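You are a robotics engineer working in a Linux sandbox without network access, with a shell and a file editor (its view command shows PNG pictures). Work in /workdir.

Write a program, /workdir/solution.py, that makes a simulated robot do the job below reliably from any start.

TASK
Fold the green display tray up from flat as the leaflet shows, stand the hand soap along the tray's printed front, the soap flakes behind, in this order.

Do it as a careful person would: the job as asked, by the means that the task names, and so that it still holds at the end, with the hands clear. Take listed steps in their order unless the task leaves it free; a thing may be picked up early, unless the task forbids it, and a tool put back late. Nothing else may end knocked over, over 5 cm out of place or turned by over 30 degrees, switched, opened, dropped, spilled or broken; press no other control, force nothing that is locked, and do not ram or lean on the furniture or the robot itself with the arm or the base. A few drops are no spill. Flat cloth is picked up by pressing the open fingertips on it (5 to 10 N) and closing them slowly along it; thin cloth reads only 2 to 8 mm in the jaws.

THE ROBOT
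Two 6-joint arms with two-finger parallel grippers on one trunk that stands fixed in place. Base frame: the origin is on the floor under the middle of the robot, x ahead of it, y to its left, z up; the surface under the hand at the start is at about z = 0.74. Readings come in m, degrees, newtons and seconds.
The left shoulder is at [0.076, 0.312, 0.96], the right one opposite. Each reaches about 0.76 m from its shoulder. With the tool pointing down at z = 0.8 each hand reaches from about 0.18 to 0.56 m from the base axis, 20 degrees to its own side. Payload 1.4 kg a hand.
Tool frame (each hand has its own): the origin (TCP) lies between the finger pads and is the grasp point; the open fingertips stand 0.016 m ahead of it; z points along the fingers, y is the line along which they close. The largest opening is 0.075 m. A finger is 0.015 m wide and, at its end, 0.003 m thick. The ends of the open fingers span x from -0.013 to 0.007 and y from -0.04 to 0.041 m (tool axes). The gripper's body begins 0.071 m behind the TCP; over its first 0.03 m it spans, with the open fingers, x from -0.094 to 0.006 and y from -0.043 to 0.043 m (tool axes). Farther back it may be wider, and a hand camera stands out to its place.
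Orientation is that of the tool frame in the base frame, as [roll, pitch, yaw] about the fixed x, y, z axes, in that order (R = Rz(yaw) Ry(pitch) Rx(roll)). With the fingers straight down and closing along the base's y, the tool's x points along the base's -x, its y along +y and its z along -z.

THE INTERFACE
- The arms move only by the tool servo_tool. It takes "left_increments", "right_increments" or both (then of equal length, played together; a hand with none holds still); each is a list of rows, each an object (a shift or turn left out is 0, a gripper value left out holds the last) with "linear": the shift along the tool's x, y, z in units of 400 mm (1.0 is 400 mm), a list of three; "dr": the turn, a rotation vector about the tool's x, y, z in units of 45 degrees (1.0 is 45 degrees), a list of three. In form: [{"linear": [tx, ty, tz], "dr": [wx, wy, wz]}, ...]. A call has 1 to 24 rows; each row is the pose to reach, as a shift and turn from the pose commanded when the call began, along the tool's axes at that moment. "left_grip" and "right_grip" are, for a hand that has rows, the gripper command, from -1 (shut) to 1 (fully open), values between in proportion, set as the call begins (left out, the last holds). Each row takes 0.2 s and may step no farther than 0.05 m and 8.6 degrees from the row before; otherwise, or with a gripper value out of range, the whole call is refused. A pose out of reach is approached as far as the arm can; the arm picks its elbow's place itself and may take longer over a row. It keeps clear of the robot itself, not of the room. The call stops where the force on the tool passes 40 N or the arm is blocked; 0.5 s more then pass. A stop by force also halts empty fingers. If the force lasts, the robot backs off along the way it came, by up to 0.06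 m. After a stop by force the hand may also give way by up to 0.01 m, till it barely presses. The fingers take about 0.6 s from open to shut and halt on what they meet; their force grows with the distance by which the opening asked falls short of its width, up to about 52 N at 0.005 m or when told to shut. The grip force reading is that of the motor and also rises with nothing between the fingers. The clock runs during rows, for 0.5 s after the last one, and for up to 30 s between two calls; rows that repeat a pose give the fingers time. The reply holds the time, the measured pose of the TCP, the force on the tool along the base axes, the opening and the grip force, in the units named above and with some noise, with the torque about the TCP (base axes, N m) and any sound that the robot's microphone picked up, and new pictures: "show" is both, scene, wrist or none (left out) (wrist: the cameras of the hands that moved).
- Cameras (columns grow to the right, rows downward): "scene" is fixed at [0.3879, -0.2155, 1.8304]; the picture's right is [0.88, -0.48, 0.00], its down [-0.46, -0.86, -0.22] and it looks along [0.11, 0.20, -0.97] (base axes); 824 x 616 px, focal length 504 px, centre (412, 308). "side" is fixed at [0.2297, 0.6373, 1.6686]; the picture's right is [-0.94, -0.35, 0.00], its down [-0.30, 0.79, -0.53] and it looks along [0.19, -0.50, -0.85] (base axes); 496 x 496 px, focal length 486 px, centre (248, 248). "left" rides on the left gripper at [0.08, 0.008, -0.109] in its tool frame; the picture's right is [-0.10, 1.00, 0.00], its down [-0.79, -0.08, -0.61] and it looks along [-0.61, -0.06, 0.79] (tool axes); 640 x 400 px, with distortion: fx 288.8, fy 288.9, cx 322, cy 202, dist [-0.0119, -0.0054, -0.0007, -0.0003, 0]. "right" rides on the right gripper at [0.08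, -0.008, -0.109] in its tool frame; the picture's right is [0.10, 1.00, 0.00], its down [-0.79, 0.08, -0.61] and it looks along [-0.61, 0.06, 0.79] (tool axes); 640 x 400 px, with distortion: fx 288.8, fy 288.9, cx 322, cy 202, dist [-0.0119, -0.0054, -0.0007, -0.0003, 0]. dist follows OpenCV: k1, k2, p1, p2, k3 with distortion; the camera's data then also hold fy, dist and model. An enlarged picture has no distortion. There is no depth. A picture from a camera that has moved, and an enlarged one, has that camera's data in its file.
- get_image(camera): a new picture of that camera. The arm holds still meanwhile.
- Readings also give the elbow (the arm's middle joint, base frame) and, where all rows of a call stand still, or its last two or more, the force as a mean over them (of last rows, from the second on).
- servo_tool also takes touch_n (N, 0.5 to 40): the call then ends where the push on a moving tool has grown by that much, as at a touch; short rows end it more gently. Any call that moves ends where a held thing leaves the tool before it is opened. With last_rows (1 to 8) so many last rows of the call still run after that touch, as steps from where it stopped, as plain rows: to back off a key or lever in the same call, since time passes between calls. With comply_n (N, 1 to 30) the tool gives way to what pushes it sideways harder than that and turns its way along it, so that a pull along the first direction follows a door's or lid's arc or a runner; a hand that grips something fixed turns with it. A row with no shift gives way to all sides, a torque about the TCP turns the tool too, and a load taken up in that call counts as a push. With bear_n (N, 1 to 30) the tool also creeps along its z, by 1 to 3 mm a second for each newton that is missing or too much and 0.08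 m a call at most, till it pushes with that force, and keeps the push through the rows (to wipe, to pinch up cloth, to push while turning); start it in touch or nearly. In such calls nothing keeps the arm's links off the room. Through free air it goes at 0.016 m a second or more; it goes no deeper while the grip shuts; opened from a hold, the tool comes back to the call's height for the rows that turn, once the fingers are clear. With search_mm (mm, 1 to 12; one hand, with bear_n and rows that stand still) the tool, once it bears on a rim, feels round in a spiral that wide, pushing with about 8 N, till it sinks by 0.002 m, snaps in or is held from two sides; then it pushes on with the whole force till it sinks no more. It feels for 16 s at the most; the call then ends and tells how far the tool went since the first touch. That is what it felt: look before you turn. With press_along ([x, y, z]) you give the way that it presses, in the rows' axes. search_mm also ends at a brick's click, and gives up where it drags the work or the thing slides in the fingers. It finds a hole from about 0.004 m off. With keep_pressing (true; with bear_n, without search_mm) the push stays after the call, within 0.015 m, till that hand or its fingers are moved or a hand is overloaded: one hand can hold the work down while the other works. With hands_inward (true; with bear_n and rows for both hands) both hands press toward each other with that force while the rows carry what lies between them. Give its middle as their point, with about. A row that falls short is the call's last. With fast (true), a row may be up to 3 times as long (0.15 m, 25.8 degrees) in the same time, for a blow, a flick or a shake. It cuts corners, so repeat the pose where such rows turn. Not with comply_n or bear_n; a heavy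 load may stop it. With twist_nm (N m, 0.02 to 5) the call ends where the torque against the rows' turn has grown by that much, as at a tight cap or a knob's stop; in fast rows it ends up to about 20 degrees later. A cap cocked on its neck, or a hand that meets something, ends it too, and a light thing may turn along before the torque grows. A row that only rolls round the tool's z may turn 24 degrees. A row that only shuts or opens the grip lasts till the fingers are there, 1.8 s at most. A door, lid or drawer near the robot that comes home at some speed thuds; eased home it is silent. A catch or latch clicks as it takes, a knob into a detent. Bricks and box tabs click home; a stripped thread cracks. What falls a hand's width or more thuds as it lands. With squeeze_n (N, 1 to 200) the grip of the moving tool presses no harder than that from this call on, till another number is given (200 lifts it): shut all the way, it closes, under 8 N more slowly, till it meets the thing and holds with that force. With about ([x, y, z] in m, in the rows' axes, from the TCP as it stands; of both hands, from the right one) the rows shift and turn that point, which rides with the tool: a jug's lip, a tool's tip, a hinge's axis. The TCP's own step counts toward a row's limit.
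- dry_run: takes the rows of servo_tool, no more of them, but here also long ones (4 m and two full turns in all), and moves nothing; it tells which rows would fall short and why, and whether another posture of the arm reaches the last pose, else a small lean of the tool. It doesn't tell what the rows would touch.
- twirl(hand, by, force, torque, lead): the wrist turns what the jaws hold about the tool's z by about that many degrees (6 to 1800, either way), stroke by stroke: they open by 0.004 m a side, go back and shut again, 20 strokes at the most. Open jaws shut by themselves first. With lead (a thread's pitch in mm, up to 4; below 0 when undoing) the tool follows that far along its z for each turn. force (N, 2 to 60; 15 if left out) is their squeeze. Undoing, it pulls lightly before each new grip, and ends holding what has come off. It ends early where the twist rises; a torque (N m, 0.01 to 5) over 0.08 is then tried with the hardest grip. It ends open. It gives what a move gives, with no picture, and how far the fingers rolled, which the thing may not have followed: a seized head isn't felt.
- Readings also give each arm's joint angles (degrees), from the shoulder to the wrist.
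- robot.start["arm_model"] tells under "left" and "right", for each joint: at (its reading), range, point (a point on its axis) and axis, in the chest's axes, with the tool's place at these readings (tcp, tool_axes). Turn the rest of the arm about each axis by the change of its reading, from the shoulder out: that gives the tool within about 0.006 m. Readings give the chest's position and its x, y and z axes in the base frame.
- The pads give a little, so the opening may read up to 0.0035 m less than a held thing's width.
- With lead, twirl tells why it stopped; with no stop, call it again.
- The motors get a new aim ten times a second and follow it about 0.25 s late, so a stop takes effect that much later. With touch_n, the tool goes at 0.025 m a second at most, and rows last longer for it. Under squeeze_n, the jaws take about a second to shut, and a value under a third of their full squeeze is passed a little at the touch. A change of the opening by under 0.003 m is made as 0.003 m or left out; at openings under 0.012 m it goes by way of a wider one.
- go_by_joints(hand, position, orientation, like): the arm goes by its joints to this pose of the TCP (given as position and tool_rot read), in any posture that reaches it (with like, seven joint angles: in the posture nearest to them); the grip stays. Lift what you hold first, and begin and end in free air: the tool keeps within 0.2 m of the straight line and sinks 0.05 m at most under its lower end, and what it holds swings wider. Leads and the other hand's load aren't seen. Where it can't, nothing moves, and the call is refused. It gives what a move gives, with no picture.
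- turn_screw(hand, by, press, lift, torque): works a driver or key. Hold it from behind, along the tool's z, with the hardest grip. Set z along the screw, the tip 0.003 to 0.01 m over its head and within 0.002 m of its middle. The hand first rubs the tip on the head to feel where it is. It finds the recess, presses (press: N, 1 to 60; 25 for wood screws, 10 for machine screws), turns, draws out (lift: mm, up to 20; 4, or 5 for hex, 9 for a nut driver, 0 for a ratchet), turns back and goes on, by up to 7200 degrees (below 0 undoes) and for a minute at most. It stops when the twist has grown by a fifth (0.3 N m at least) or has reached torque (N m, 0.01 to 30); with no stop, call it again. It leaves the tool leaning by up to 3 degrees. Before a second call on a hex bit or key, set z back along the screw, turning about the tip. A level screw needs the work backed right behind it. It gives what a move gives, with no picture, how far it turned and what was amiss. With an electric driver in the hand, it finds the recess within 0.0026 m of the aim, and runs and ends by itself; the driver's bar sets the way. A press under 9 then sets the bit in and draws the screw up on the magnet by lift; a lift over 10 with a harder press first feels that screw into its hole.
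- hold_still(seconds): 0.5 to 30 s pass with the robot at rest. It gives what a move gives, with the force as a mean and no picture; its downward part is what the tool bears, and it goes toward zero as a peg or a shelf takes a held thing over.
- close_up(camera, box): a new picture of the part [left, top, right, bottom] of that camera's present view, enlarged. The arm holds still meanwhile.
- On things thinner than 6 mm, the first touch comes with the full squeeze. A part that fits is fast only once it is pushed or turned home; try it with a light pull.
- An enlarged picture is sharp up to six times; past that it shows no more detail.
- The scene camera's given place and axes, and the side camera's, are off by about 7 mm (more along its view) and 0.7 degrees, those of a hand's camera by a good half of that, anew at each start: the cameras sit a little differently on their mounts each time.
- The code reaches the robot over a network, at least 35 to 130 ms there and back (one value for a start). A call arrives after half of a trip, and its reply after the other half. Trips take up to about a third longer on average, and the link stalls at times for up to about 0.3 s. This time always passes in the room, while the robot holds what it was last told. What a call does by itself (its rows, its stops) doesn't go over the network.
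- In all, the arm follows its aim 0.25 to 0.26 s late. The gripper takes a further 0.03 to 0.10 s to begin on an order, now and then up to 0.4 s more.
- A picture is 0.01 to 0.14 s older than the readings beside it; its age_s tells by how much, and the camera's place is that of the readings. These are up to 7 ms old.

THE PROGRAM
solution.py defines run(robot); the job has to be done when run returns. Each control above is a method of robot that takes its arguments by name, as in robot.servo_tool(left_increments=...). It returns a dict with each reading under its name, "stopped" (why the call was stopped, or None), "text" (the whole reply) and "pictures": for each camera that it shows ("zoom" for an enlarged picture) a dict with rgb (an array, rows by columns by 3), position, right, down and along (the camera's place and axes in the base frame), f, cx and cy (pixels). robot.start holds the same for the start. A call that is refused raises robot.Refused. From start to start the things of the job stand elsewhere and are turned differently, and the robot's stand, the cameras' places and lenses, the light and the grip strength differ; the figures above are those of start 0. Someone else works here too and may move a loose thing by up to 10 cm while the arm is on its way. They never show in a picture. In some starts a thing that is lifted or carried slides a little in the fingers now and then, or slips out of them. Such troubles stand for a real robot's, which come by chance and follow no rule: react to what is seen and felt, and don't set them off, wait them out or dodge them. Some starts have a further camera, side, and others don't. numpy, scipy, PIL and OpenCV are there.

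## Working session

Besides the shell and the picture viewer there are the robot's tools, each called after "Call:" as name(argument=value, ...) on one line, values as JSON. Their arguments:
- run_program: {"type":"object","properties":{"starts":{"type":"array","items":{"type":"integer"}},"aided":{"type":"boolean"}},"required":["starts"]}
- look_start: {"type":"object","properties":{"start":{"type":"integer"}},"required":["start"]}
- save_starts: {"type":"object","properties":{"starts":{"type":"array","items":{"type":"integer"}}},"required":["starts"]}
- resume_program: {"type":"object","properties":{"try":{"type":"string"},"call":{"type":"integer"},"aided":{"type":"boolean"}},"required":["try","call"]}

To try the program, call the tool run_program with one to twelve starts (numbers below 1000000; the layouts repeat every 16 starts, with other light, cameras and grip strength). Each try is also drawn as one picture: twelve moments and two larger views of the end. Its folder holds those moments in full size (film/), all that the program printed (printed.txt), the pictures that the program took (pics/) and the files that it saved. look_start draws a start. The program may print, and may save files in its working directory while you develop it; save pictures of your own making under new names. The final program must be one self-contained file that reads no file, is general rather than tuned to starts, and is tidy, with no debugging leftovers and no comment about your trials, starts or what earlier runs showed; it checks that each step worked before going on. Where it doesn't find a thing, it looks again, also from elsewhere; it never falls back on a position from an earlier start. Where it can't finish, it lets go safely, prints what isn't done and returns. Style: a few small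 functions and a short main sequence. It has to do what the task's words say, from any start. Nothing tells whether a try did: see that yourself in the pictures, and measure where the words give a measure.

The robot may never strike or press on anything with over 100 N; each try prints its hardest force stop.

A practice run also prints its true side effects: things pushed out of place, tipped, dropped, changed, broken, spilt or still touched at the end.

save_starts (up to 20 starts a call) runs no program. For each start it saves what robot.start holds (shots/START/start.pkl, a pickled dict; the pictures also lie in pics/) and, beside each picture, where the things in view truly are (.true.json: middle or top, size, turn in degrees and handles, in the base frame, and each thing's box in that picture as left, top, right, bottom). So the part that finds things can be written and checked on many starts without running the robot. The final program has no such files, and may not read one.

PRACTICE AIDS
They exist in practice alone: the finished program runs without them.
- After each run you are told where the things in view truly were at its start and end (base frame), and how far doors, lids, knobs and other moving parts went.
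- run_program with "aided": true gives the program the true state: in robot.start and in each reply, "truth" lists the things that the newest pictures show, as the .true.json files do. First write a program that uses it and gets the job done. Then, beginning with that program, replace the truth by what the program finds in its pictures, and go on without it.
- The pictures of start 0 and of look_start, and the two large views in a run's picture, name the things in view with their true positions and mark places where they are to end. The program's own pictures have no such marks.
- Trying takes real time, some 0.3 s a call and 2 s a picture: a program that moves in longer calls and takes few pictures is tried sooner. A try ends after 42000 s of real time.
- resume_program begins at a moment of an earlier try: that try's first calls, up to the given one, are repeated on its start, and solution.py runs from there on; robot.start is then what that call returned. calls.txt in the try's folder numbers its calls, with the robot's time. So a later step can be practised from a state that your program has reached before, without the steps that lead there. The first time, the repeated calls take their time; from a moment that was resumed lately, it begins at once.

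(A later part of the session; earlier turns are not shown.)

```bash
cd /workdir; cat src/a_geom.py src/b_blank.py src/c_vision.py
```

```text
"""Fold the display tray from its flat blank and stand the soap and the soap flakes in it."""
import itertools

import cv2
import numpy as np
from scipy.spatial.transform import Rotation

X, Y, Z = np.eye(3)
TABLE = 0.74
HANDS = ('left', 'right')
SIDE = {'left': 1, 'right': -1}


class Trouble(Exception):
    """A step that cannot be carried out."""


# ---------------------------------------------------------------- geometry

def sind(deg):
    return np.sin(np.radians(deg))


def cosd(deg):
    return np.cos(np.radians(deg))


def wrap(deg, period=360):
    return (deg + period / 2) % period - period / 2


def unit(v):
    return np.asarray(v, float) / np.linalg.norm(v)


def rot(axis, deg):
    return cv2.Rodrigues(np.asarray(axis, float) * np.radians(deg))[0]


def rotvec(R):
    return Rotation.from_matrix(R).as_rotvec()


def pose(R=np.eye(3), p=(0, 0, 0)):
    T = np.eye(4)
    T[:3, :3], T[:3, 3] = R, p
    return T


def on_table(x, y, yaw):
    return pose(rot(Z, yaw), (x, y, TABLE))


def yaw_of(T):
    return np.degrees(np.arctan2(T[1, 0], T[0, 0]))


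def inv(T):
    return pose(T[:3, :3].T, -T[:3, :3].T @ T[:3, 3])


def apply(T, points):
    return np.asarray(points, float) @ T[:3, :3].T + T[:3, 3]


def raised(T, dz):
    return pose(T[:3, :3], T[:3, 3] + dz * Z)


def blend(A, B, s):
    turn = cv2.Rodrigues(rotvec(A[:3, :3].T @ B[:3, :3]) * s)[0]
    return pose(A[:3, :3] @ turn, A[:3, 3] + (B[:3, 3] - A[:3, 3]) * s)


def apart(A, B):
    """Distance in metres and in degrees between two poses."""
    return np.array([np.linalg.norm(A[:3, 3] - B[:3, 3]),
                     np.degrees(np.linalg.norm(rotvec(A[:3, :3].T @ B[:3, :3])))])


# ---------------------------------------------------------------- the blank
# Tray frame: origin on the table under the floor's middle, x across the tray, y along it.
# A flap is named by its kind and by the signs of the sides that it lies on.

CARD = 0.003
HALF_WIDTH, HALF_LENGTH, WALL = 0.0615, 0.1084, 0.052
EAR_HINGE, TOP_HINGE, INNER_HINGE, FLAP_END = 0.105, 0.1613, 0.1681, 0.2184
SIGNS = (1, -1)


def rectangle(x0, x1, y0, y1):
    return np.array([(x0, y0), (x1, y0), (x1, y1), (x0, y1)], float)


def blank_panels():
    """Each panel's parent, hinge point, hinge axis and outline, as they lie flat."""
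    panels = {'floor': (None, None, None, rectangle(-HALF_WIDTH, HALF_WIDTH, -HALF_LENGTH, HALF_LENGTH))}
    ear = np.array([(112, 105), (109.7, 136), (96.3, 161.5), (67, 161.5), (64, 158), (64, 105)]) / 1000
    inner = np.array([(-0.0587, INNER_HINGE), (0.0587, INNER_HINGE), (0.0558, FLAP_END), (-0.0558, FLAP_END)])
    for s in SIGNS:
        panels['wall', s] = ('floor', s * HALF_WIDTH * X, -s * Y,
                             rectangle(HALF_WIDTH, HALF_WIDTH + WALL, -0.1054, 0.1054) * (s, 1))
    for e in SIGNS:
        for s in SIGNS:
            panels['ear', s, e] = (('wall', s), e * EAR_HINGE * Y, e * X, ear * (s, e))
        panels['outer', e] = ('floor', e * HALF_LENGTH * Y, e * X,
                              rectangle(-0.0628, 0.0628, HALF_LENGTH, TOP_HINGE) * (1, e))
        panels['top', e] = (('outer', e), e * TOP_HINGE * Y, e * X,
                            rectangle(-0.0587, 0.0587, TOP_HINGE, INNER_HINGE) * (1, e))
        panels['inner', e] = (('top', e), e * INNER_HINGE * Y, e * X, inner * (1, e))
    return panels


PANELS = blank_panels()
FLAPS = list(PANELS)[1:]
SLOTS = [rectangle(0.0195, 0.045, 0.0992, 0.1037) * (s, e) for s in SIGNS for e in SIGNS]


def panel_poses(angles):
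    """Where each panel's middle plane stands in the tray frame, given the hinge angles."""
    poses = {'floor': pose(p=CARD / 2 * Z)}
    for name in FLAPS:
        parent, point, axis, _ = PANELS[name]
        R = rot(axis, angles[name])
        poses[name] = poses[parent] @ pose(R, point - R @ point)
    return poses


def inside(outline, points):
    """Which of the plane points lie in a convex outline."""
    along = np.roll(outline, -1, 0) - outline
    d = points[:, None] - outline
    cross = along[:, 0] * d[..., 1] - along[:, 1] * d[..., 0]
    return (cross >= 0).all(1) | (cross <= 0).all(1)


def rim(outline, spacing):
    """Points along an outline, and the outward direction at each."""
    points, outward = [], []
    for a, b in zip(outline, np.roll(outline, -1, 0)):
        n = max(1, round(np.linalg.norm(b - a) / spacing))
        out = unit([b[1] - a[1], a[0] - b[0], 0])
        out *= np.sign(out[:2] @ (a - outline.mean(0)))
        points += [np.r_[a + (b - a) * (k + 0.5) / n, 0] for k in range(n)]
        outward += [out] * n
    return np.array(points), np.array(outward)


def panel_rims():
    rims = {name: rim(panel[3], 0.004) for name, panel in PANELS.items()}
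    holes = [rim(slot, 0.003) for slot in SLOTS]
    rims['floor'] = (np.vstack([rims['floor'][0]] + [points for points, _ in holes]),
                     np.vstack([rims['floor'][1]] + [-out for _, out in holes]))
    return rims


RIMS = panel_rims()


# ---------------------------------------------------------------- pictures

class Picture:
    """A picture with its lens, its camera's given pose and its colours balanced to grey."""

    def __init__(self, data):
        U, _, Vt = np.linalg.svd(np.c_[data['right'], data['down'], data['along']])
        self.T = pose(U @ Vt, data['position'])
        self.f = np.array([data['f'], data.get('fy', data['f'])])
        self.centre = np.array([data['cx'], data['cy']]) - 0.5
        self.dist = np.array(data.get('dist', np.zeros(5)), float)
        rgb = np.asarray(data['rgb'], np.float32)
        few = rgb[::4, ::4].reshape(-1, 3)
        grey = few[(np.ptp(few, axis=1) < 0.3 * few.max(1)) & (few.max(1) > 60)]
        neutral = np.median(grey, 0) if len(grey) > 100 else np.ones(3, np.float32)
        self.rgb = cv2.GaussianBlur(rgb * (neutral.mean() / neutral), (0, 0), 0.7)
        r, g, b = cv2.split(self.rgb)
        self.tint = g - (r + b) / 2
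        self.green = (g - np.maximum(r, b)) / (g + 8)
        self.blocked = np.zeros(g.shape, np.float32)

    def project(self, points):
        """Pixels of points given in the camera's frame."""
        xy = points[..., :2] / np.maximum(points[..., 2:], 0.005)
        x, y = np.clip(xy[..., 0], -2, 2), np.clip(xy[..., 1], -2, 2)
        r2 = np.minimum(x * x + y * y, 2.5)
        k1, k2, p1, p2, k3 = self.dist
        tangential = np.stack([2 * p1 * x * y + p2 * (r2 + 2 * x * x), p1 * (r2 + 2 * y * y) + 2 * p2 * x * y], -1)
        return (xy * (1 + r2 * (k1 + r2 * (k2 + r2 * k3)))[..., None] + tangential) * self.f + self.centre

    def rays(self, pixels):
        """Directions in the camera's frame that the pixels look along."""
        rays = np.c_[(pixels - self.centre) / self.f, np.ones(len(pixels))]
        for _ in range(3):
            rays[:, :2] -= (self.project(rays) - pixels) / self.f
        return rays

    def block(self, points):
        """Mark the convex hull of these points (camera's frame) as hidden."""
        hull = cv2.convexHull(np.clip(self.project(points), -4000, 4000).astype(np.int32))
        cv2.fillConvexPoly(self.blocked, hull, 1)


def sample(image, pixels, border=0.0):
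    pixels = np.atleast_3d(pixels).astype(np.float32)
    return cv2.remap(image, pixels[..., 0], pixels[..., 1], cv2.INTER_LINEAR, borderValue=(border,) * 3)


def find_steps(picture, level, is_in, pixels, normals, reach):
    """How far along each normal `level` steps down from a region where `is_in` holds; NaN where it doesn't."""
    offsets = np.arange(-reach - 3, reach + 3.1, 0.5)
    lines = pixels[:, None] + normals[:, None] * offsets[:, None]
    level, is_in = sample(level, lines), sample(is_in.astype(np.float32), lines)
    hidden = sample(picture.blocked, lines, 1.0) > 0.01
    drop = level[:, 3:-9] + level[:, 4:-8] - level[:, 8:-4] - level[:, 9:-3]
    valid = (is_in[:, :-12] > 0.9) & (np.minimum(is_in[:, 10:-2], is_in[:, 12:]) < 0.1)
    valid &= ~(hidden[:, :-12] | hidden[:, 6:-6] | hidden[:, 12:])
    offsets = offsets[6:-6]
    score = np.where(valid, drop, 0) * (1 - 0.5 * np.abs(offsets) / reach)
    best = np.clip(score.argmax(1), 2, len(offsets) - 3)
    near = best[:, None] + np.arange(-2, 3)
    weight = np.maximum(np.take_along_axis(drop, near, 1), 1e-6) ** 2
    found = (weight * offsets[near]).sum(1) / weight.sum(1)
    return np.where((score.max(1) > 0) & ~hidden[:, hidden.shape[1] // 2], found, np.nan), hidden[:, hidden.shape[1] // 2]


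def fit_edges(measure, start, spread, reaches):
    """Least-squares fit of parameters to edges seen in pictures, coarse to fine.

    measure(x, reach) gives the function from parameters to pixel errors, and the number of edge points
    that should be in view. Returns the parameters, their standard errors and the share of points matched.
    """
    x, step = np.array(start, float), np.diag(spread) * 1e-3
    for reach in reaches:
        errors, expected = measure(x, reach)
        for _ in range(4):
            r = errors(x)
            J = np.stack([errors(x + d) - r for d in step], 1) * 1e3
            scale = max(0.8, reach / 3)
            w = 1 / (1 + (r / scale) ** 2) ** 2 / (1.5 + scale / 4) ** 2
            H = J.T @ (J * w[:, None]) + np.eye(len(x))
            x -= spread * np.linalg.solve(H, J.T @ (w * r) + (x - start) / spread)
    matched = (np.abs(errors(x)) < 1.5).sum()
    return x, spread * np.sqrt(np.diag(np.linalg.inv(H))), matched / max(expected, 60)


def tray_outline(picture, T, angles):
    """Rim points of the green faces that show against something else, with the tray at T in the camera's frame."""
    poses = {name: T @ P for name, P in panel_poses(angles).items()}
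    faces = {name: -np.sign(P[:3, 2] @ P[:3, 3]) * CARD / 2 * Z for name, P in poses.items()}
    owner = np.concatenate([[k] * len(RIMS[name][0]) for k, name in enumerate(PANELS)])
    flat = np.vstack([RIMS[name][0] + faces[name] for name in PANELS])
    points = np.vstack([apply(poses[name], RIMS[name][0] + faces[name]) for name in PANELS])
    outward = np.vstack([RIMS[name][1] @ poses[name][:3, :3].T for name in PANELS])
    tangent = np.vstack([np.cross(Z, RIMS[name][1]) @ poses[name][:3, :3].T for name in PANELS])
    pixels = picture.project(points)
    normals = (picture.project(points + 1e-4 * tangent) - pixels)[:, ::-1] * (1, -1)
    normals /= np.linalg.norm(normals, axis=1, keepdims=True) + 1e-12
    normals *= np.sign(((picture.project(points + 1e-4 * outward) - pixels) * normals).sum(1))[:, None]

    def on_green(pixels):
        rays, hit = picture.rays(pixels), np.zeros(len(pixels), bool)
        for name, P in poses.items():
            eye, rays_here = inv(P)[:3, 3], rays @ P[:3, :3]
            depth = (faces[name][2] - eye[2]) / (rays_here[:, 2] + 1e-12)
            at = eye[:2] + depth[:, None] * rays_here[:, :2]
            on = inside(PANELS[name][3], at) & (depth > 0)
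            for slot in SLOTS if name == 'floor' else ():
                on &= ~inside(slot, at)
            hit |= on
        return hit

    height, width = picture.green.shape
    keep = (points[:, 2] > 0.03) & (pixels > 0).all(1) & (pixels < (width, height)).all(1)
    keep[keep] = (~on_green(pixels[keep] + 1.0 * normals[keep]) & ~on_green(pixels[keep] + 3 * normals[keep])
                  & on_green(pixels[keep] - 3 * normals[keep])) if keep.any() else False
    return owner[keep], flat[keep], pixels[keep], normals[keep]


def fit_tray(picture, model, start, spread, reaches):
    """Fit the blank to a picture; model(x) gives the tray's pose in the camera's frame and its hinge angles."""
    def measure(x, reach):
        owner, flat, pixels, normals = tray_outline(picture, *model(x))
        if not len(owner):
            return lambda x: np.zeros(0), 0
        found, hidden = find_steps(picture, picture.tint, picture.green > 0.11, pixels, normals, reach)
        ok = np.isfinite(found)
        owner, flat, normals, seen = owner[ok], flat[ok], normals[ok], (pixels + normals * found[:, None])[ok]

        def errors(x):
            T, angles = model(x)
            P = (T @ np.array(list(panel_poses(angles).values())))[owner]
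            points = np.einsum('nij,nj->ni', P[:, :3, :3], flat) + P[:, :3, 3]
            return ((picture.project(points) - seen) * normals).sum(1)
        return errors, (~hidden).sum()
    return fit_edges(measure, start, spread, reaches)


# One finger's outline as its camera sees it: tool x, distance beyond the pad, tool z; and points per stretch.
FINGER = np.array([(5, 22.8, -46), (5, 8.3, -11.4), (5, 3.5, 15.7), (5, 0.6, 15.7),
                   (-7.5, 0.9, 16), (-21.1, 0.9, 0), (-33.8, 0.9, -20)]) / 1000
FINGER_POINTS = (14, 12, 3, 3, 6, 10)


def nudged(T, x):
    """A pose shifted by x[:3] and turned in place by x[3:6] degrees."""
    return pose(cv2.Rodrigues(np.radians(x[3:6]))[0] @ T[:3, :3], T[:3, 3] + x[:3])


def fit_mount(picture, mount, width):
    """The camera's true place on the hand, from where the fingers show, and the share of them matched."""
    points, along = [], []
    for s in SIGNS:
        corners = (FINGER + width / 2 * Y) * (1, s, 1)
        for a, b, n in zip(corners, corners[1:], FINGER_POINTS):
            points += [a + (b - a) * (k + 0.5) / n for k in range(n)]
            along += [s * unit(b - a)] * n
    points, along = np.array(points), np.array(along)
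    bright = picture.rgb[..., 1]
    on_fingers = [(0.005, s * (width / 2 + 0.008), z) for s in SIGNS for z in (-0.03, -0.04, -0.05)]
    dark = bright < 1.3 * np.median(sample(bright, picture.project(apply(inv(mount), on_fingers))[:, None])) + 8

    def pixels_at(x, shift=0):
        return picture.project(apply(inv(nudged(mount, x)), points + shift))

    def measure(x, reach):
        pixels = pixels_at(x)
        normals = (pixels_at(x, 1e-4 * along) - pixels)[:, ::-1] * (-1, 1)
        normals /= np.linalg.norm(normals, axis=1, keepdims=True)
        found, _ = find_steps(picture, -bright, dark, pixels, normals, reach)
        seen = pixels + normals * found[:, None]
        return (lambda x: ((pixels_at(x) - seen) * normals).sum(1)[np.isfinite(found)]), len(points)

    x, _, share = fit_edges(measure, np.zeros(6), np.repeat([0.004, 0.4], 3), (30, 20, 10, 5, 3))
    return nudged(mount, x), share
```

```bash
cd /workdir; cat src/d_arm.py src/e_tray.py
```

```text
# ---------------------------------------------------------------- the arms

DOWN = np.diag([-1.0, 1.0, -1.0])
OPEN, TIP = 0.075, 0.016
CLEAR = 0.19    # height of the tool over the table at which it passes over the boxes
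JOINTS = [0, 1, 3, 4, 5, 6]
STIFFNESS = np.radians([70, 70, 70, 10, 10, 10])    # N m for each degree that a joint trails its command
SLACK = np.array([0.3, 1.15, 0.75, 0.7, 0.8, 0.8])  # degrees by which friction holds a joint back


def hand_parts(width):
    """Convex parts of the hand, as points in the tool frame: the two fingers and the body."""
    finger = np.array([(6, 0, 16), (6, 4, 16), (-9, 0, 16), (-9, 4, 16), (-22, 0, 0), (-22, 7, 0), (6, 27, -52),
                       (6, 0, -72), (6, 27, -72), (-60, 0, -45), (-94, 0, -58), (-94, 24, -72)]) / 1000
    body = np.array(list(itertools.product((-94, 12), (-45, 45), (-62, -105)))) / 1000
    return [(finger + width / 2 * Y) * (1, s, 1) for s in SIGNS] + [body]


class Arm:
    """One arm. Poses are true ones: `offset` holds what the joints' readings are off by, as last seen."""

    contact = TIP * Z   # where on the tool it pushes

    def __init__(self, robot, name):
        self.robot, self.name, self.side = robot, name, SIDE[name]
        model = robot.start['arm_model'][name]
        chest = pose(np.array(robot.start['chest axes']).T, robot.start['chest position'])
        self.zero, self.limits = np.array(model['at'])[JOINTS], np.array(model['range'])[JOINTS]
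        self.points = apply(chest, np.array(model['point'])[JOINTS])
        self.axes = np.array([unit(a) for a in np.array(model['axis'])[JOINTS] @ chest[:3, :3].T])
        U, _, Vt = np.linalg.svd(np.array(model['tool_axes']).T)
        self.tool = chest @ pose(U @ Vt, model['tcp'])
        self.offset, self.slack = np.zeros(6), np.array([SLACK, SLACK])
        self.read(robot.start)
        self.mount = inv(self.chain(self.reading)[0]) @ Picture(robot.start['pictures'][name]).T
        self.forget_command()

    # kinematics

    def chain(self, q):
        """The tool's pose and the joints' points and axes at these joint angles."""
        T, points, axes = np.eye(4), [], []
        for point, axis, turn in zip(self.points, self.axes, q - self.zero):
            points.append(T[:3, :3] @ point + T[:3, 3])
            axes.append(T[:3, :3] @ axis)
            R = rot(axis, turn)
            T = T @ pose(R, point - R @ point)
        return T @ self.tool, np.array(points), np.array(axes)

    def solve(self, T, q, rounds=40, margin=1.0, lever=0.2):
        """Joint angles near q for a tool pose, and the distance by which they miss it (turns count by `lever`)."""
        low, high = self.limits[:, 0] + margin, self.limits[:, 1] - margin
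        for _ in range(rounds):
            at, points, axes = self.chain(q)
            error = np.r_[T[:3, 3] - at[:3, 3], lever * cv2.Rodrigues(T[:3, :3] @ at[:3, :3].T)[0].ravel()]
            J = np.r_[np.cross(axes, at[:3, 3] - points).T, lever * axes.T]
            for _ in range(2):
                step = np.degrees(J.T @ np.linalg.solve(J @ J.T + 1e-4 * np.eye(6), error))
                J = J * ~((q <= low) & (step < 0) | (q >= high) & (step > 0))
            if np.abs(step).max() < 0.005:
                break
            q = np.clip(q + step * min(1, 25 / np.abs(step).max()), low, high)
        return q, np.linalg.norm(error)

    @property
    def q(self):
        return self.reading + self.offset

    @property
    def T(self):
        return self.chain(self.q)[0]

    @property
    def target(self):
        return self.chain(self.aim + self.offset)[0]

    # commands

    def read(self, reply):
        turn = Rotation.from_euler('xyz', reply[self.name + '_tool_rot'], degrees=True).as_matrix()
        angles = np.array(reply[self.name + '_joint angles'])[JOINTS]
        self.reading = self.solve(pose(turn, reply[self.name + '_position']), angles, margin=-3)[0]
        self.width = reply[self.name + '_grip_width']
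        self.force = np.array(reply[self.name + '_contact_force'])
        self.reply = reply

    def forget_command(self):
        self.aim, self.commanded = self.reading, self.chain(self.reading)[0]
        self.heading, self.push = np.zeros(6), np.zeros(3)
        self.in_step = False

    def get_in_step(self):
        """In free air, give the arm a known commanded pose, which the rows are relative to."""
        T = self.chain(self.reading)[0]
        self.read(self.robot.go_by_joints(
            hand=self.name, position=T[:3, 3].tolist(), like=np.insert(self.reading, 2, 0).tolist(),
            orientation=Rotation.from_matrix(T[:3, :3]).as_euler('xyz', degrees=True).tolist()))
        self.forget_command()
        self.commanded, self.in_step = T, True

    def command(self, q, push):
        """The pose to command so that the soft arm comes to joint angles q and pushes with this force."""
        aim = q - self.offset
        self.heading = np.clip(self.heading + (aim - self.aim) / 0.1, -1, 1)
        self.aim, self.push = aim, push
        T, points, axes = self.chain(aim)
        torque = np.cross(axes, apply(T, self.contact) - points) @ push
        lead = aim + np.where(self.heading > 0, *self.slack) * self.heading + torque / STIFFNESS
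        return self.chain(np.clip(lead, self.limits[:, 0] + 0.3, self.limits[:, 1] - 0.3))[0]

    def play(self, steps, hold=1, grip=None, **options):
        """Run through (joint angles, push) steps; tells whether the arm got to the end."""
        rows = [self.commanded]
        for T in [self.command(q, push) for q, push in steps]:
            n = int(np.ceil((apart(rows[-1], T) / (0.048, 8.3)).max() + 1e-9))
            rows += [blend(rows[-1], T, (k + 1) / n) for k in range(n)]
        rows = rows[1:] + rows[-1:] * hold
        if grip is not None:
            options[self.name + '_grip'] = float(np.clip(2 * grip / OPEN - 1, -1, 1))
        for k in range(0, len(rows), 24):
            shifts = [inv(self.commanded) @ T for T in rows[k:k + 24]]
            options[self.name + '_increments'] = [
                {'linear': (D[:3, 3] / 0.4).tolist(), 'dr': (np.degrees(rotvec(D[:3, :3])) / 45).tolist()}
                for D in shifts]
            self.read(self.robot.servo_tool(**options))
            if self.reply['stopped'] or 'out of reach' in self.reply['text']:
                note('stop', self.name, self.reply['stopped'], [l[60:200] for l in self.reply['text'].split('\n') if 'out of reach' in l])
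                self.forget_command()
                return False
            self.commanded = rows[k:k + 24][-1]
        return True

    def glide(self, *stops, push=None, pace=(0.02, 6), **options):
        """Move the tool in straight lines through poses, or (pose, push) pairs; with none, stay in place."""
        q, T0, push0, steps = self.aim + self.offset, self.target, self.push, []
        for stop in stops or [self.target]:
            T, push1 = stop if isinstance(stop, tuple) else (stop, push0 if push is None else push)
            push1 = np.zeros(3) + push1
            n = int(np.ceil(max((apart(T0, T) / pace).max(), np.linalg.norm(push1 - push0) / 6, 0.1) - 1e-6))
            for k in range(1, n + 1):
                q, miss = self.solve(blend(T0, T, k / n), q)
                if miss > 0.004:
                    raise Trouble(f'the {self.name} arm cannot reach that far')
                steps.append((q, push0 + (push1 - push0) * k / n))
            T0, push0 = T, push1
        return self.play(steps, **options)

    def swing(self, *postures, **options):
        """Move by the joints."""
        start, steps = self.aim + self.offset, []
        for q in postures:
            n = 1 + int(np.abs(q - start).max() / 7)
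            steps += [(start + (q - start) * k / n, np.zeros(3)) for k in range(1, n + 1)]
            start = q
        return self.play(steps, **options)

    def lifted(self, q, height):
        """Postures that take the tool straight up to a height, tilting it where it cannot keep its direction."""
        T = self.chain(q)[0]
        postures = [q]
        for z in np.linspace(T[2, 3], max(T[2, 3], TABLE + height), 5)[1:]:
            postures.append(self.solve(raised(T, z - T[2, 3]), postures[-1], lever=0.03, margin=3)[0])
        return postures

    def travel(self, q, height=CLEAR, **options):
        """Go up, over everything on the table and down to a posture."""
        up, down = self.lifted(self.aim + self.offset, height), self.lifted(q, height)[::-1]
        over = [self.lifted(up[-1] + (down[0] - up[-1]) * s, height)[-1] for s in (0.25, 0.5, 0.75)]
        return self.swing(*up[1:], *over, *down, **options)

    def settle(self, T=None, within=0.001):
        """Take out what the tool, in free air, stands off its target by."""
        if T is not None:
            self.glide(T)
        for _ in range(3):
            lag = self.aim - self.reading
            self.slack += 0.6 * np.clip(lag, -0.6, 0.6) * np.array([1, -1])[:, None] * [self.heading > 0.9, self.heading < -0.9]
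            self.slack = np.clip(self.slack, 0.3 * SLACK, 1.8 * SLACK)
            if np.linalg.norm(apply(self.T, TIP * Z) - apply(self.target, TIP * Z)) < within:
                break
            self.heading = np.where(np.abs(lag) > 0.2 * SLACK, np.sign(lag), self.heading)
            self.glide(hold=0)

    # its camera

    def picture(self):
        picture = Picture(self.robot.get_image(camera=self.name)['pictures'][self.name])
        for part in hand_parts(self.width):
            picture.block(apply(inv(self.mount), part))
        return picture


# ---------------------------------------------------------------- keeping track of the tray

JOINT_SPREAD = np.array([0.4, 0.5, 0.6, 1.5, 1.5, 1.5])


class Tray:
    """Where the tray is believed to stand (x, y, yaw), and its hinge angles."""

    def __init__(self, place):
        self.place = np.array(place, float)
        self.angles = dict.fromkeys(FLAPS, 0.0)

    @property
    def T(self):
        return on_table(*self.place)

    def fit(self, arm, picture, loose, moved):
        """Fit the joints' offsets, the tray's place and the loose hinges (name: spread) to a hand's picture."""
        def model(x):
            camera = arm.chain(arm.reading + x[:6])[0] @ arm.mount
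            return inv(camera) @ on_table(*x[6:9]), {**self.angles, **dict(zip(loose, x[9:]))}

        start = np.r_[arm.offset, self.place, [self.angles[name] for name in loose]]
        spread = np.r_[JOINT_SPREAD, moved, moved, 250 * moved, list(loose.values())]
        return fit_tray(picture, model, start, spread, (40, 25, 15, 8, 4, 3))

    def look(self, arm, loose={}, moved=0.005):
        x, error, share = self.fit(arm, arm.picture(), loose, moved)
        note('look', arm.name[0], 'dq', x[:6].round(1), 'tray', (x[6:8] * 1000).round(1), x[8].round(1), x[9:].round(1), error[9:].round(1), '%.2f' % share)
        if share < 0.5:
            return False
        arm.offset, self.place = x[:6], x[6:9]
        self.angles.update(zip(loose, x[9:]))
        return True
```

```bash
cd /workdir; cat src/f_fold.py src/g_boxes.py dev/dbg.py
```

```text
# ---------------------------------------------------------------- folding

def pointing(tip, facing, lean=(0, 0, 0), finger=0.0):
    """The tool pointing down at `tip` with its camera toward `facing`, its top leaning by a vector of degrees.

    `finger` is the tool y of the point between the fingertips that comes to lie at `tip`.
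    """
    R = rot(np.cross(Z, lean), 1) @ np.c_[facing, np.cross(facing, Z), -Z]
    return pose(R, tip - R @ (0, finger, TIP))


def astride(hinge, way, x, z, lean=0.0, finger=0.0, pitch=0.0):
    """The tool closing across a hinge (x outward), leaning inward and pitched toward its camera."""
    R = rot(Y, -lean) @ rot(X, -way * pitch) @ np.c_[way * Y, way * X, -Z]
    return hinge @ pose(R, (x, 0, z) - R @ (0, way * finger, TIP))


def stroke(arm, hinge, way, span, top, show=lambda tag: None):
    """Pin the card with one fingertip, catch the flap's edge with the other and rock the hand to bend the crease."""
    inset = OPEN - span - 0.007

    def at(lean, width=OPEN, lift=0.0):
        return astride(hinge, way, -inset, lift, lean, -width / 2)

    arm.settle(at(-2, lift=0.012), 0.002)
    arm.contact = np.array([0, -way * 0.018, TIP])
    arm.glide(at(-2), (at(-2), -17 * Z), pace=(0.004, 6))
    arm.glide(at(-2, span + inset - 0.003), hold=3, grip=span + inset - 0.003, squeeze_n=22); show('sq')
    arm.glide(at(0, arm.width), at(4, arm.width), at(top, arm.width - 0.003), pace=(0.02, 2), grip=0.04, squeeze_n=11)
    arm.robot.hold_still(seconds=5); show('top')
    arm.glide(at(8), push=-14 * Z, pace=(0.02, 4), grip=OPEN, squeeze_n=200)
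    arm.glide((at(-2), -3 * Z), (at(-2, lift=0.012), 0))
    arm.contact = TIP * Z


def let_go(arm, height=0.04):
    arm.glide(arm.T, push=0, grip=0.05, squeeze_n=200, hold=2)
    arm.glide(arm.target @ pose(p=-height * Z))


def most_lean(arm, at, limit):
    """The largest lean, up to a limit of either sign, for which the arm reaches at(lean) clear of the trunk."""
    q, best = arm.q, 0
    for lean in np.linspace(0, limit, 11):
        T = at(lean)
        q, miss = arm.solve(T, q, 60, margin=4)
        if miss > 0.001 or apply(T, -0.185 * Z)[0] < 0.195:
            break
        best = lean
    return best


def grip_wall(arm, hinge, way, angle, lean, show=lambda tag: None, depth=0.018):
    """Slip a finger under a wall that has begun to rise and shut the hand on its faces."""
    edge = WALL * np.array([cosd(angle), sind(angle)])
    depth = min(depth, edge[1] / cosd(lean))
    x, z = edge + depth * np.array([sind(lean), -cosd(lean)])
    near = min(0.03, depth * cosd(angle - lean) / sind(angle - lean) + 0.008)
    under = astride(hinge, way, x + 0.012, z, lean, 0.025)
    arm.travel(arm.solve(under @ pose(p=-(depth + 0.012) * Z), arm.q)[0], 0.05, grip=0.05)
    arm.settle(within=0.002)
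    arm.glide(under, pace=(0.008, 6))
    arm.glide(astride(hinge, way, x + 0.002, z, lean, near / 2), grip=near, hold=2); show('under')
    arm.glide(hold=4, grip=0, squeeze_n=45); show('sq')
    radius = WALL - depth
    arm.glide(astride(hinge, way, -radius * sind(lean), radius * cosd(lean), lean), push=-4 * Z, hold=3); show('up')


def roll_wall(arm, hinge, way, radius, start, top, show=lambda tag: None, then=None):
    """Roll the gripped wall inward past upright and back to where it stays by itself."""
    def at(lean):
        return astride(hinge, way, -radius * sind(lean), radius * cosd(lean), lean)

    top, back = most_lean(arm, at, top), most_lean(arm, at, -15)
    arm.glide(at(start), push=-2 * Z); show('carried')
    arm.glide((at(start), -9 * Z), *map(at, np.linspace(start, top, 9)), push=-9 * Z, pace=(0.01, 5), hold=2); show('roll')
    then and then(top)
    arm.glide(*map(at, np.linspace(top, back, 9)), push=-3 * Z); show('back')


def drag(arm, tray, goal, show=lambda tag: None):
    """Press two fingertips on the floor and slide the tray to a goal."""
    touch = pose(DOWN, (CARD + TIP) * Z)
    A, B = tray.T @ touch, on_table(*goal) @ touch
    arm.travel(arm.solve(raised(A, 0.03), arm.q)[0], grip=OPEN)
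    pin(arm, A, force=12); show('pinned')
    pull = (B - A)[:3, 3]
    arm.glide(B, push=-12 * Z + 4 * pull / max(np.linalg.norm(pull), 0.02), pace=(0.01, 4)); show('moved')
    unpin(arm, 0.03)


def pin(arm, T, width=OPEN, force=20):
    arm.glide(raised(T, 0.015), grip=width)
    arm.settle(within=0.002)
    arm.glide(T, (T, -force * Z), pace=(0.005, 6))


def unpin(arm, height=0.1):
    T = arm.target
    arm.glide((T, 0), (raised(T, height), 0))


def hold_floor(arm, tray, end, back, across=-0.02, height=CLEAR):
    """Pin the floor with shut fingers, `back` from its middle and leaning away from the end that is worked on."""
    T = astride(tray.T @ pose(np.c_[end * Y, -end * X, Z], across * X), end, -back, CARD, 25)
    arm.travel(arm.solve(raised(T, 0.06), arm.q, 80)[0], height, grip=0)
    pin(arm, T, 0, 18)


def press_wall(arm, hinge, way, radius, lean, show=lambda tag: None):
    """From a rolled wall in the jaws, go on with the outer fingertip till the wall is nearly flat, and come back."""
    def at(angle, lean, width, force, slope):
        x, z = radius * np.array([cosd(angle), sind(angle)]) + CARD / 2 * np.array([sind(angle), -cosd(angle) - 1])
        return (astride(hinge, way, x, z, lean, width / 2),
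                hinge[:3, :3] @ (-cosd(slope), 0, -sind(slope)) * force * 0.034 / radius)

    start = 90 + lean
    arm.glide(at(start, lean, 0.003, 15, 72), pace=(0.006, 5)); show('loaded')
    arm.glide(at(start + 2, lean - 4, 0.016, 18, 68), grip=0.016, squeeze_n=200, hold=2); show('open')
    arm.glide(at(148, 33, 0.016, 21, 70), pace=(0.004, 4)); show('148')
    arm.glide(at(157, 25, 0.016, 23, 75), pace=(0.004, 4), hold=2); show('157')
    arm.glide(at(148, 33, 0.016, 18, 72), at(start, lean, 0.016, 14, 68), pace=(0.004, 5)); show('up')
    arm.glide(at(start, lean, 0.003, 10, 80), grip=0, squeeze_n=45, hold=5); show('shut')


def fold_ear(arm, tray, side, end, show=lambda tag: None):
    """Sweep an ear inward with one finger and pinch it flat against its wall."""
    hinge = tray.T @ pose(np.c_[side * X, side * Y, Z], side * HALF_WIDTH * X)
    out = WALL * cosd(tray.angles['wall', side])

    def at(x, y, z=0.026, lean=0, width=0.045):
        return astride(hinge @ pose(p=side * end * y * Y), side * end, out + x, z, lean, -width / 2, 38)

    arm.travel(arm.solve(at(0.022, 0.15, 0.07), arm.q, 80)[0], 0.1, grip=0.045)
    arm.settle(within=0.003)
    arm.glide(at(0.022, 0.15), at(-0.012, 0.15), pace=(0.01, 6)); show('first')
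    arm.glide(at(-0.027, 0.132), at(-0.03, 0.105), pace=(0.01, 6)); show('half')
    arm.glide(at(-0.024, 0.072), pace=(0.01, 6)); show('in')
    arm.glide(at(-out, 0.072, width=0), hold=5, grip=0, squeeze_n=25); show('pinched')
    arm.glide(at(-out - 0.068, 0.072, width=0.068), grip=0.068, squeeze_n=200, pace=(0.012, 6))
    arm.glide(raised(arm.target, 0.05)); show('free')


def crease_top(arm, tray, end, show=lambda tag: None):
    """Lift an end flap, clamp it down to the crease at the top of its outer wall and bend that crease."""
    hinge = tray.T @ pose(np.c_[end * Y, -end * X, Z], (-0.005, end * HALF_LENGTH, CARD / 2))

    def at(angle, radius, lean, width):
        return astride(hinge, end, radius * cosd(angle), radius * sind(angle), lean, width / 2)

    arm.travel(arm.solve(at(12, 0.128, -45, 0.04), arm.q, 80)[0], 0.05, grip=0.04)
    arm.settle(within=0.002)
    arm.glide(at(1.2, 0.125, -45, 0.04), at(1.6, 0.092, -45, 0.04), pace=(0.01, 6)); show('under')
    arm.glide(at(20, 0.08, -45, 0.04), at(45, 0.062, -35, 0.04), at(65, 0.052, -25, 0.04), pace=(0.01, 6)); show('lifted')
    arm.settle(within=0.002)
    arm.glide(at(66, 0.052, -25, 0), grip=0, squeeze_n=200, hold=4); show('clamped')
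    arm.glide(at(68, 0.052, 0, 0), at(70, 0.052, 25, 0), pace=(0.01, 5)); show('rolled')
    arm.robot.hold_still(seconds=8); show('dwelt')
    arm.glide(at(55, 0.052, -10, 0))
    arm.glide(grip=0.05, hold=2)
    arm.glide(arm.target @ pose(p=-0.075 * Z)); show('creased')


def fold_end(arm, tray, end, show=lambda tag: None):
    """Curl an end flap up and over with one finger, then pinch it so that its tabs stand over their slots."""
    hinge = tray.T @ pose(np.c_[end * Y, -end * X, Z], (-0.005, end * HALF_LENGTH, CARD / 2))

    def at(x, z, lean, width, push=(0, 0), pitch=0):
        return astride(hinge, end, x / 1000, z / 1000, lean, -width / 2000, pitch), hinge[:3, :3] @ (push[0], 0, push[1])

    arm.glide(at(100, 115, -25, 45), at(95, 62, -30, 45), grip=0.045)
    arm.glide(at(50, 68, -30, 45, (-1, 0)), at(0, 82, -30, 45, (-3, 0)), pace=(0.01, 6))
    arm.glide(at(-22, 75, -20, 45, (-2, -3), 10), pace=(0.008, 6))
    arm.glide(at(-35, 54, -10, 45, (-1, -5), 25), pace=(0.008, 6)); show('level')
    arm.glide(at(-37, 40, 0, 45, (0, -5), 40), pace=(0.008, 6))
    arm.glide(at(-33, 27, 0, 36, (0, -5), 40), grip=0.036, pace=(0.008, 6))
    arm.glide(at(-24, 20, 0, 26, (0, -3), 40), grip=0.026, pace=(0.008, 6)); show('low')
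    arm.robot.hold_still(seconds=15); show('set')
    arm.glide(at(-8.5, 20, 0, 10, (0, 0), 40), grip=0.011, squeeze_n=200, hold=2); show('quick')


# ---------------------------------------------------------------- the boxes

SIZES = {'soap': np.array([0.062, 0.052, 0.080]), 'flakes': np.array([0.094, 0.056, 0.125])}
SQUEEZE = 18


class Box:
    """A box's kind and where it is believed to stand: x, y and the yaw of its long side."""

    def __init__(self, kind, place):
        self.kind, self.size, self.place = kind, SIZES[kind], np.array(place, float)

    @property
    def T(self):
        return on_table(*self.place)


def grasps(box):
    """Tool poses in the box's frame that close across its short side, the most upright first."""
    tilts = sorted(itertools.product((0, 10, -10, 20, -20, 30, -30), (0, 15, 30, 45, 60, -15)),
                   key=lambda tilt: 4 * abs(tilt[0]) + abs(tilt[1]))
    for (lean, pitch), turn in itertools.product(tilts, (90, -90)):
        yield astride(pose(rot(Z, turn)), 1, 0, box.size[2] - 0.025, lean, 0, pitch)


def move_box(arm, box, grasp, goal):
    A, B = box.T @ grasp, on_table(*goal) @ grasp
    arm.travel(arm.solve(A @ pose(p=-0.045 * Z), arm.q, 80)[0], grip=OPEN)
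    arm.settle(within=0.002)
    arm.glide(A)
    arm.glide(hold=5, grip=0, squeeze_n=SQUEEZE); note('grip', arm.width, arm.force)
    arm.travel(arm.solve(raised(B, 0.015), arm.q, 80)[0], CLEAR + box.size[2] - 0.03); note('carried', arm.width, arm.force, arm.T[2, 3] - arm.target[2, 3])
    arm.glide(B, pace=(0.004, 6))
    arm.glide(hold=2, grip=OPEN, squeeze_n=200)
    arm.glide(B @ pose(p=-0.04 * Z))
    box.place = np.array(goal, float)


np.set_printoptions(precision=4, suppress=True, linewidth=200)
def note(*a): print(*a)
def tr(r):
    t=r['truth']; return t['things'] if isinstance(t,dict) else t
def truth(robot): return tr(robot.get_image(camera='scene'))
def true_place(t):
    x=[x for x in t if x['name']=='green display tray'][0]
    return [*x['centre'][:2],(x['yaw']+180)%180-90]
def angles(t,tag=''):
    s=[]; head=''
    for x in t:
        if 'now' in x:
            n=''.join(w[0] for w in x['name'].split()[3:]).upper()
            if abs(x["now"])>=2: s.append(n+'=%.0f'%x['now'])
        elif x['name']=='green display tray': head=str(x['centre'][:2])+' %s'%(x['yaw'])+(' tilt %s'%x['tilt'] if x['tilt'] else '')
    print(tag,head,' '.join(sorted(s)))
def boot(robot):
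    arms={h:Arm(robot,h) for h in HANDS}
    for h,a in arms.items():
        a.get_in_step()
        a.swing(a.solve(pose(DOWN,[0.33,0.3*a.side,0.97]),a.q,100)[0])
        a.mount,sh=fit_mount(Picture(robot.get_image(camera=h)['pictures'][h]),a.mount,a.width); print('mount',a.mount[:3,3],sh)
    return arms
def go(a,T,**k):
    q,e=a.solve(T,a.q,200)
    if e>1e-3: print('IK',e)
    return a.swing(q,**k)
import pickle,os
class Counted:
    def __init__(s,robot,n=0): s.__dict__.update(r=robot,n=n,start=robot.start,Refused=robot.Refused)
    def __getattr__(s,name):
        f=getattr(s.r,name)
        def call(**k):
            s.n+=1; return f(**k)
        return call
def checkpoint(robot,tag,arms,tray):
    st=dict(n=robot.n,arms={h:{k:v for k,v in a.__dict__.items() if k not in('robot','reply')} for h,a in arms.items()},tray=tray.__dict__)
    pickle.dump(st,open(tag+'.pkl','wb')); print('CHECKPOINT',tag,robot.n)
def restore(robot,path):
    st=pickle.load(open('/workdir/runs/'+path+'.pkl','rb')); robot=Counted(robot,st['n']); arms={}
    for h,d in st['arms'].items():
        a=arms[h]=Arm.__new__(Arm); a.__dict__.update(d); a.robot=robot
    tray=Tray.__new__(Tray); tray.__dict__.update(st['tray'])
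    return robot,arms,tray
def flapname(n,front):
    """front: the sign of the front wall in my frame; seen from the front, left is +y when front=-1"""
    w=n.split()[3:]; s={'front':front,'back':-front}; e={'left':-front,'right':front}
    if w[0] in s: return ('wall',s[w[0]])
    if w[-1]=='ear': return ('ear',s[w[1]],e[w[0]])
    return ({'outer':'outer','wall':'top','inner':'inner'}[w[1]],e[w[0]])
def cheat(robot,tray,tag='',cams=('scene',)):
    t=[x for c in cams for x in tr(robot.get_image(camera=c))]
    t=list({x['name']:x for x in t}.values())
    for x in t:
        if x['name']=='green display tray':
            y=x['yaw']+90; front=-1 if abs(wrap(y-tray.place[2]))<90 else 1
            tray.place=np.array([*x['centre'][:2],tray.place[2]+wrap(y-tray.place[2],180)]); tray.front=front
    for x in t:
        if 'now' in x: tray.angles[flapname(x['name'],tray.front)]=x['now']
    angles(t,tag)
def calibrate(robot,arms,tray):
    for h,a in arms.items():
        c=a.side
        for R,p in ((DOWN,(0,0.08*c,0.2)),(np.c_[c*Y,c*X,-Z],(0.05,0.05*c,0.12)),(np.c_[c*Y,c*X,-Z],(-0.05,0.1*c,0.1)),(DOWN,(0.03,0.12*c,0.1))):
            go(a,tray.T@pose(R,p)); tray.look(a,moved=0.0001)
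        a.glide(raised(a.target,0.1)); home(a)
def home(a): trav(a,pose(DOWN,[0.30,0.33*a.side,0.97]))
def trav(a,T,height=0.19,**k):
    q,e=a.solve(T,a.q,200)
    if e>1e-3: print('IK',e,q.round(0))
    return a.travel(q,height,**k)
def shower(robot,a,H,way,tray):
    def show(tag):
        T=inv(H)@a.T; p=apply(T,[0,way*a.width/2,0.016]); q=apply(T,[0,-way*a.width/2,0.016])
        cheat(robot,tray,'  %s out %.0f,%.0f in %.0f,%.0f phi %.1f pitch %.1f w %.1f g %.1f F%s'%(tag,p[0]*1000,p[2]*1000,q[0]*1000,q[2]*1000,np.degrees(np.arcsin(T[0,2])),np.degrees(np.arcsin(T[1,2])),a.width*1000,a.reply[a.name+'_gripper_force'],a.force.round(0)))
    return show
def true_boxes(robot):
    return [Box('soap' if 'hand' in x['name'] else 'flakes',[*x['centre'][:2],x['yaw']]) for x in truth(robot) if x['name'].endswith('box')]
def shift(a,box,goal):
    for g in grasps(box):
        for flip in (0,180):
            G=[goal[0],goal[1],goal[2]+flip]
            if all(a.solve(T@g@pose(p=-d*Z),a.q,80,margin=3)[1]<1e-3 for T in (box.T,on_table(*G)) for d in (0,0.045)): return move_box(a,box,g,G)
    print('no grasp')
def shower2(robot,a,tray,cams=('scene',)):
    def show(tag):
        T=inv(tray.T)@a.T; p=[apply(T,[0,s*a.width/2,0.016])*1000 for s in (1,-1)]
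        snd=[l for l in a.reply['text'].split('\n') if 'sound' in l.lower() or 'click' in l.lower() or 'hear' in l.lower()]
        cheat(robot,tray,'  %s %s %s w %.1f F%s %s'%(tag,p[0].round(0),p[1].round(0),a.width*1000,a.force.round(0),snd or ''),cams)
    return show
```

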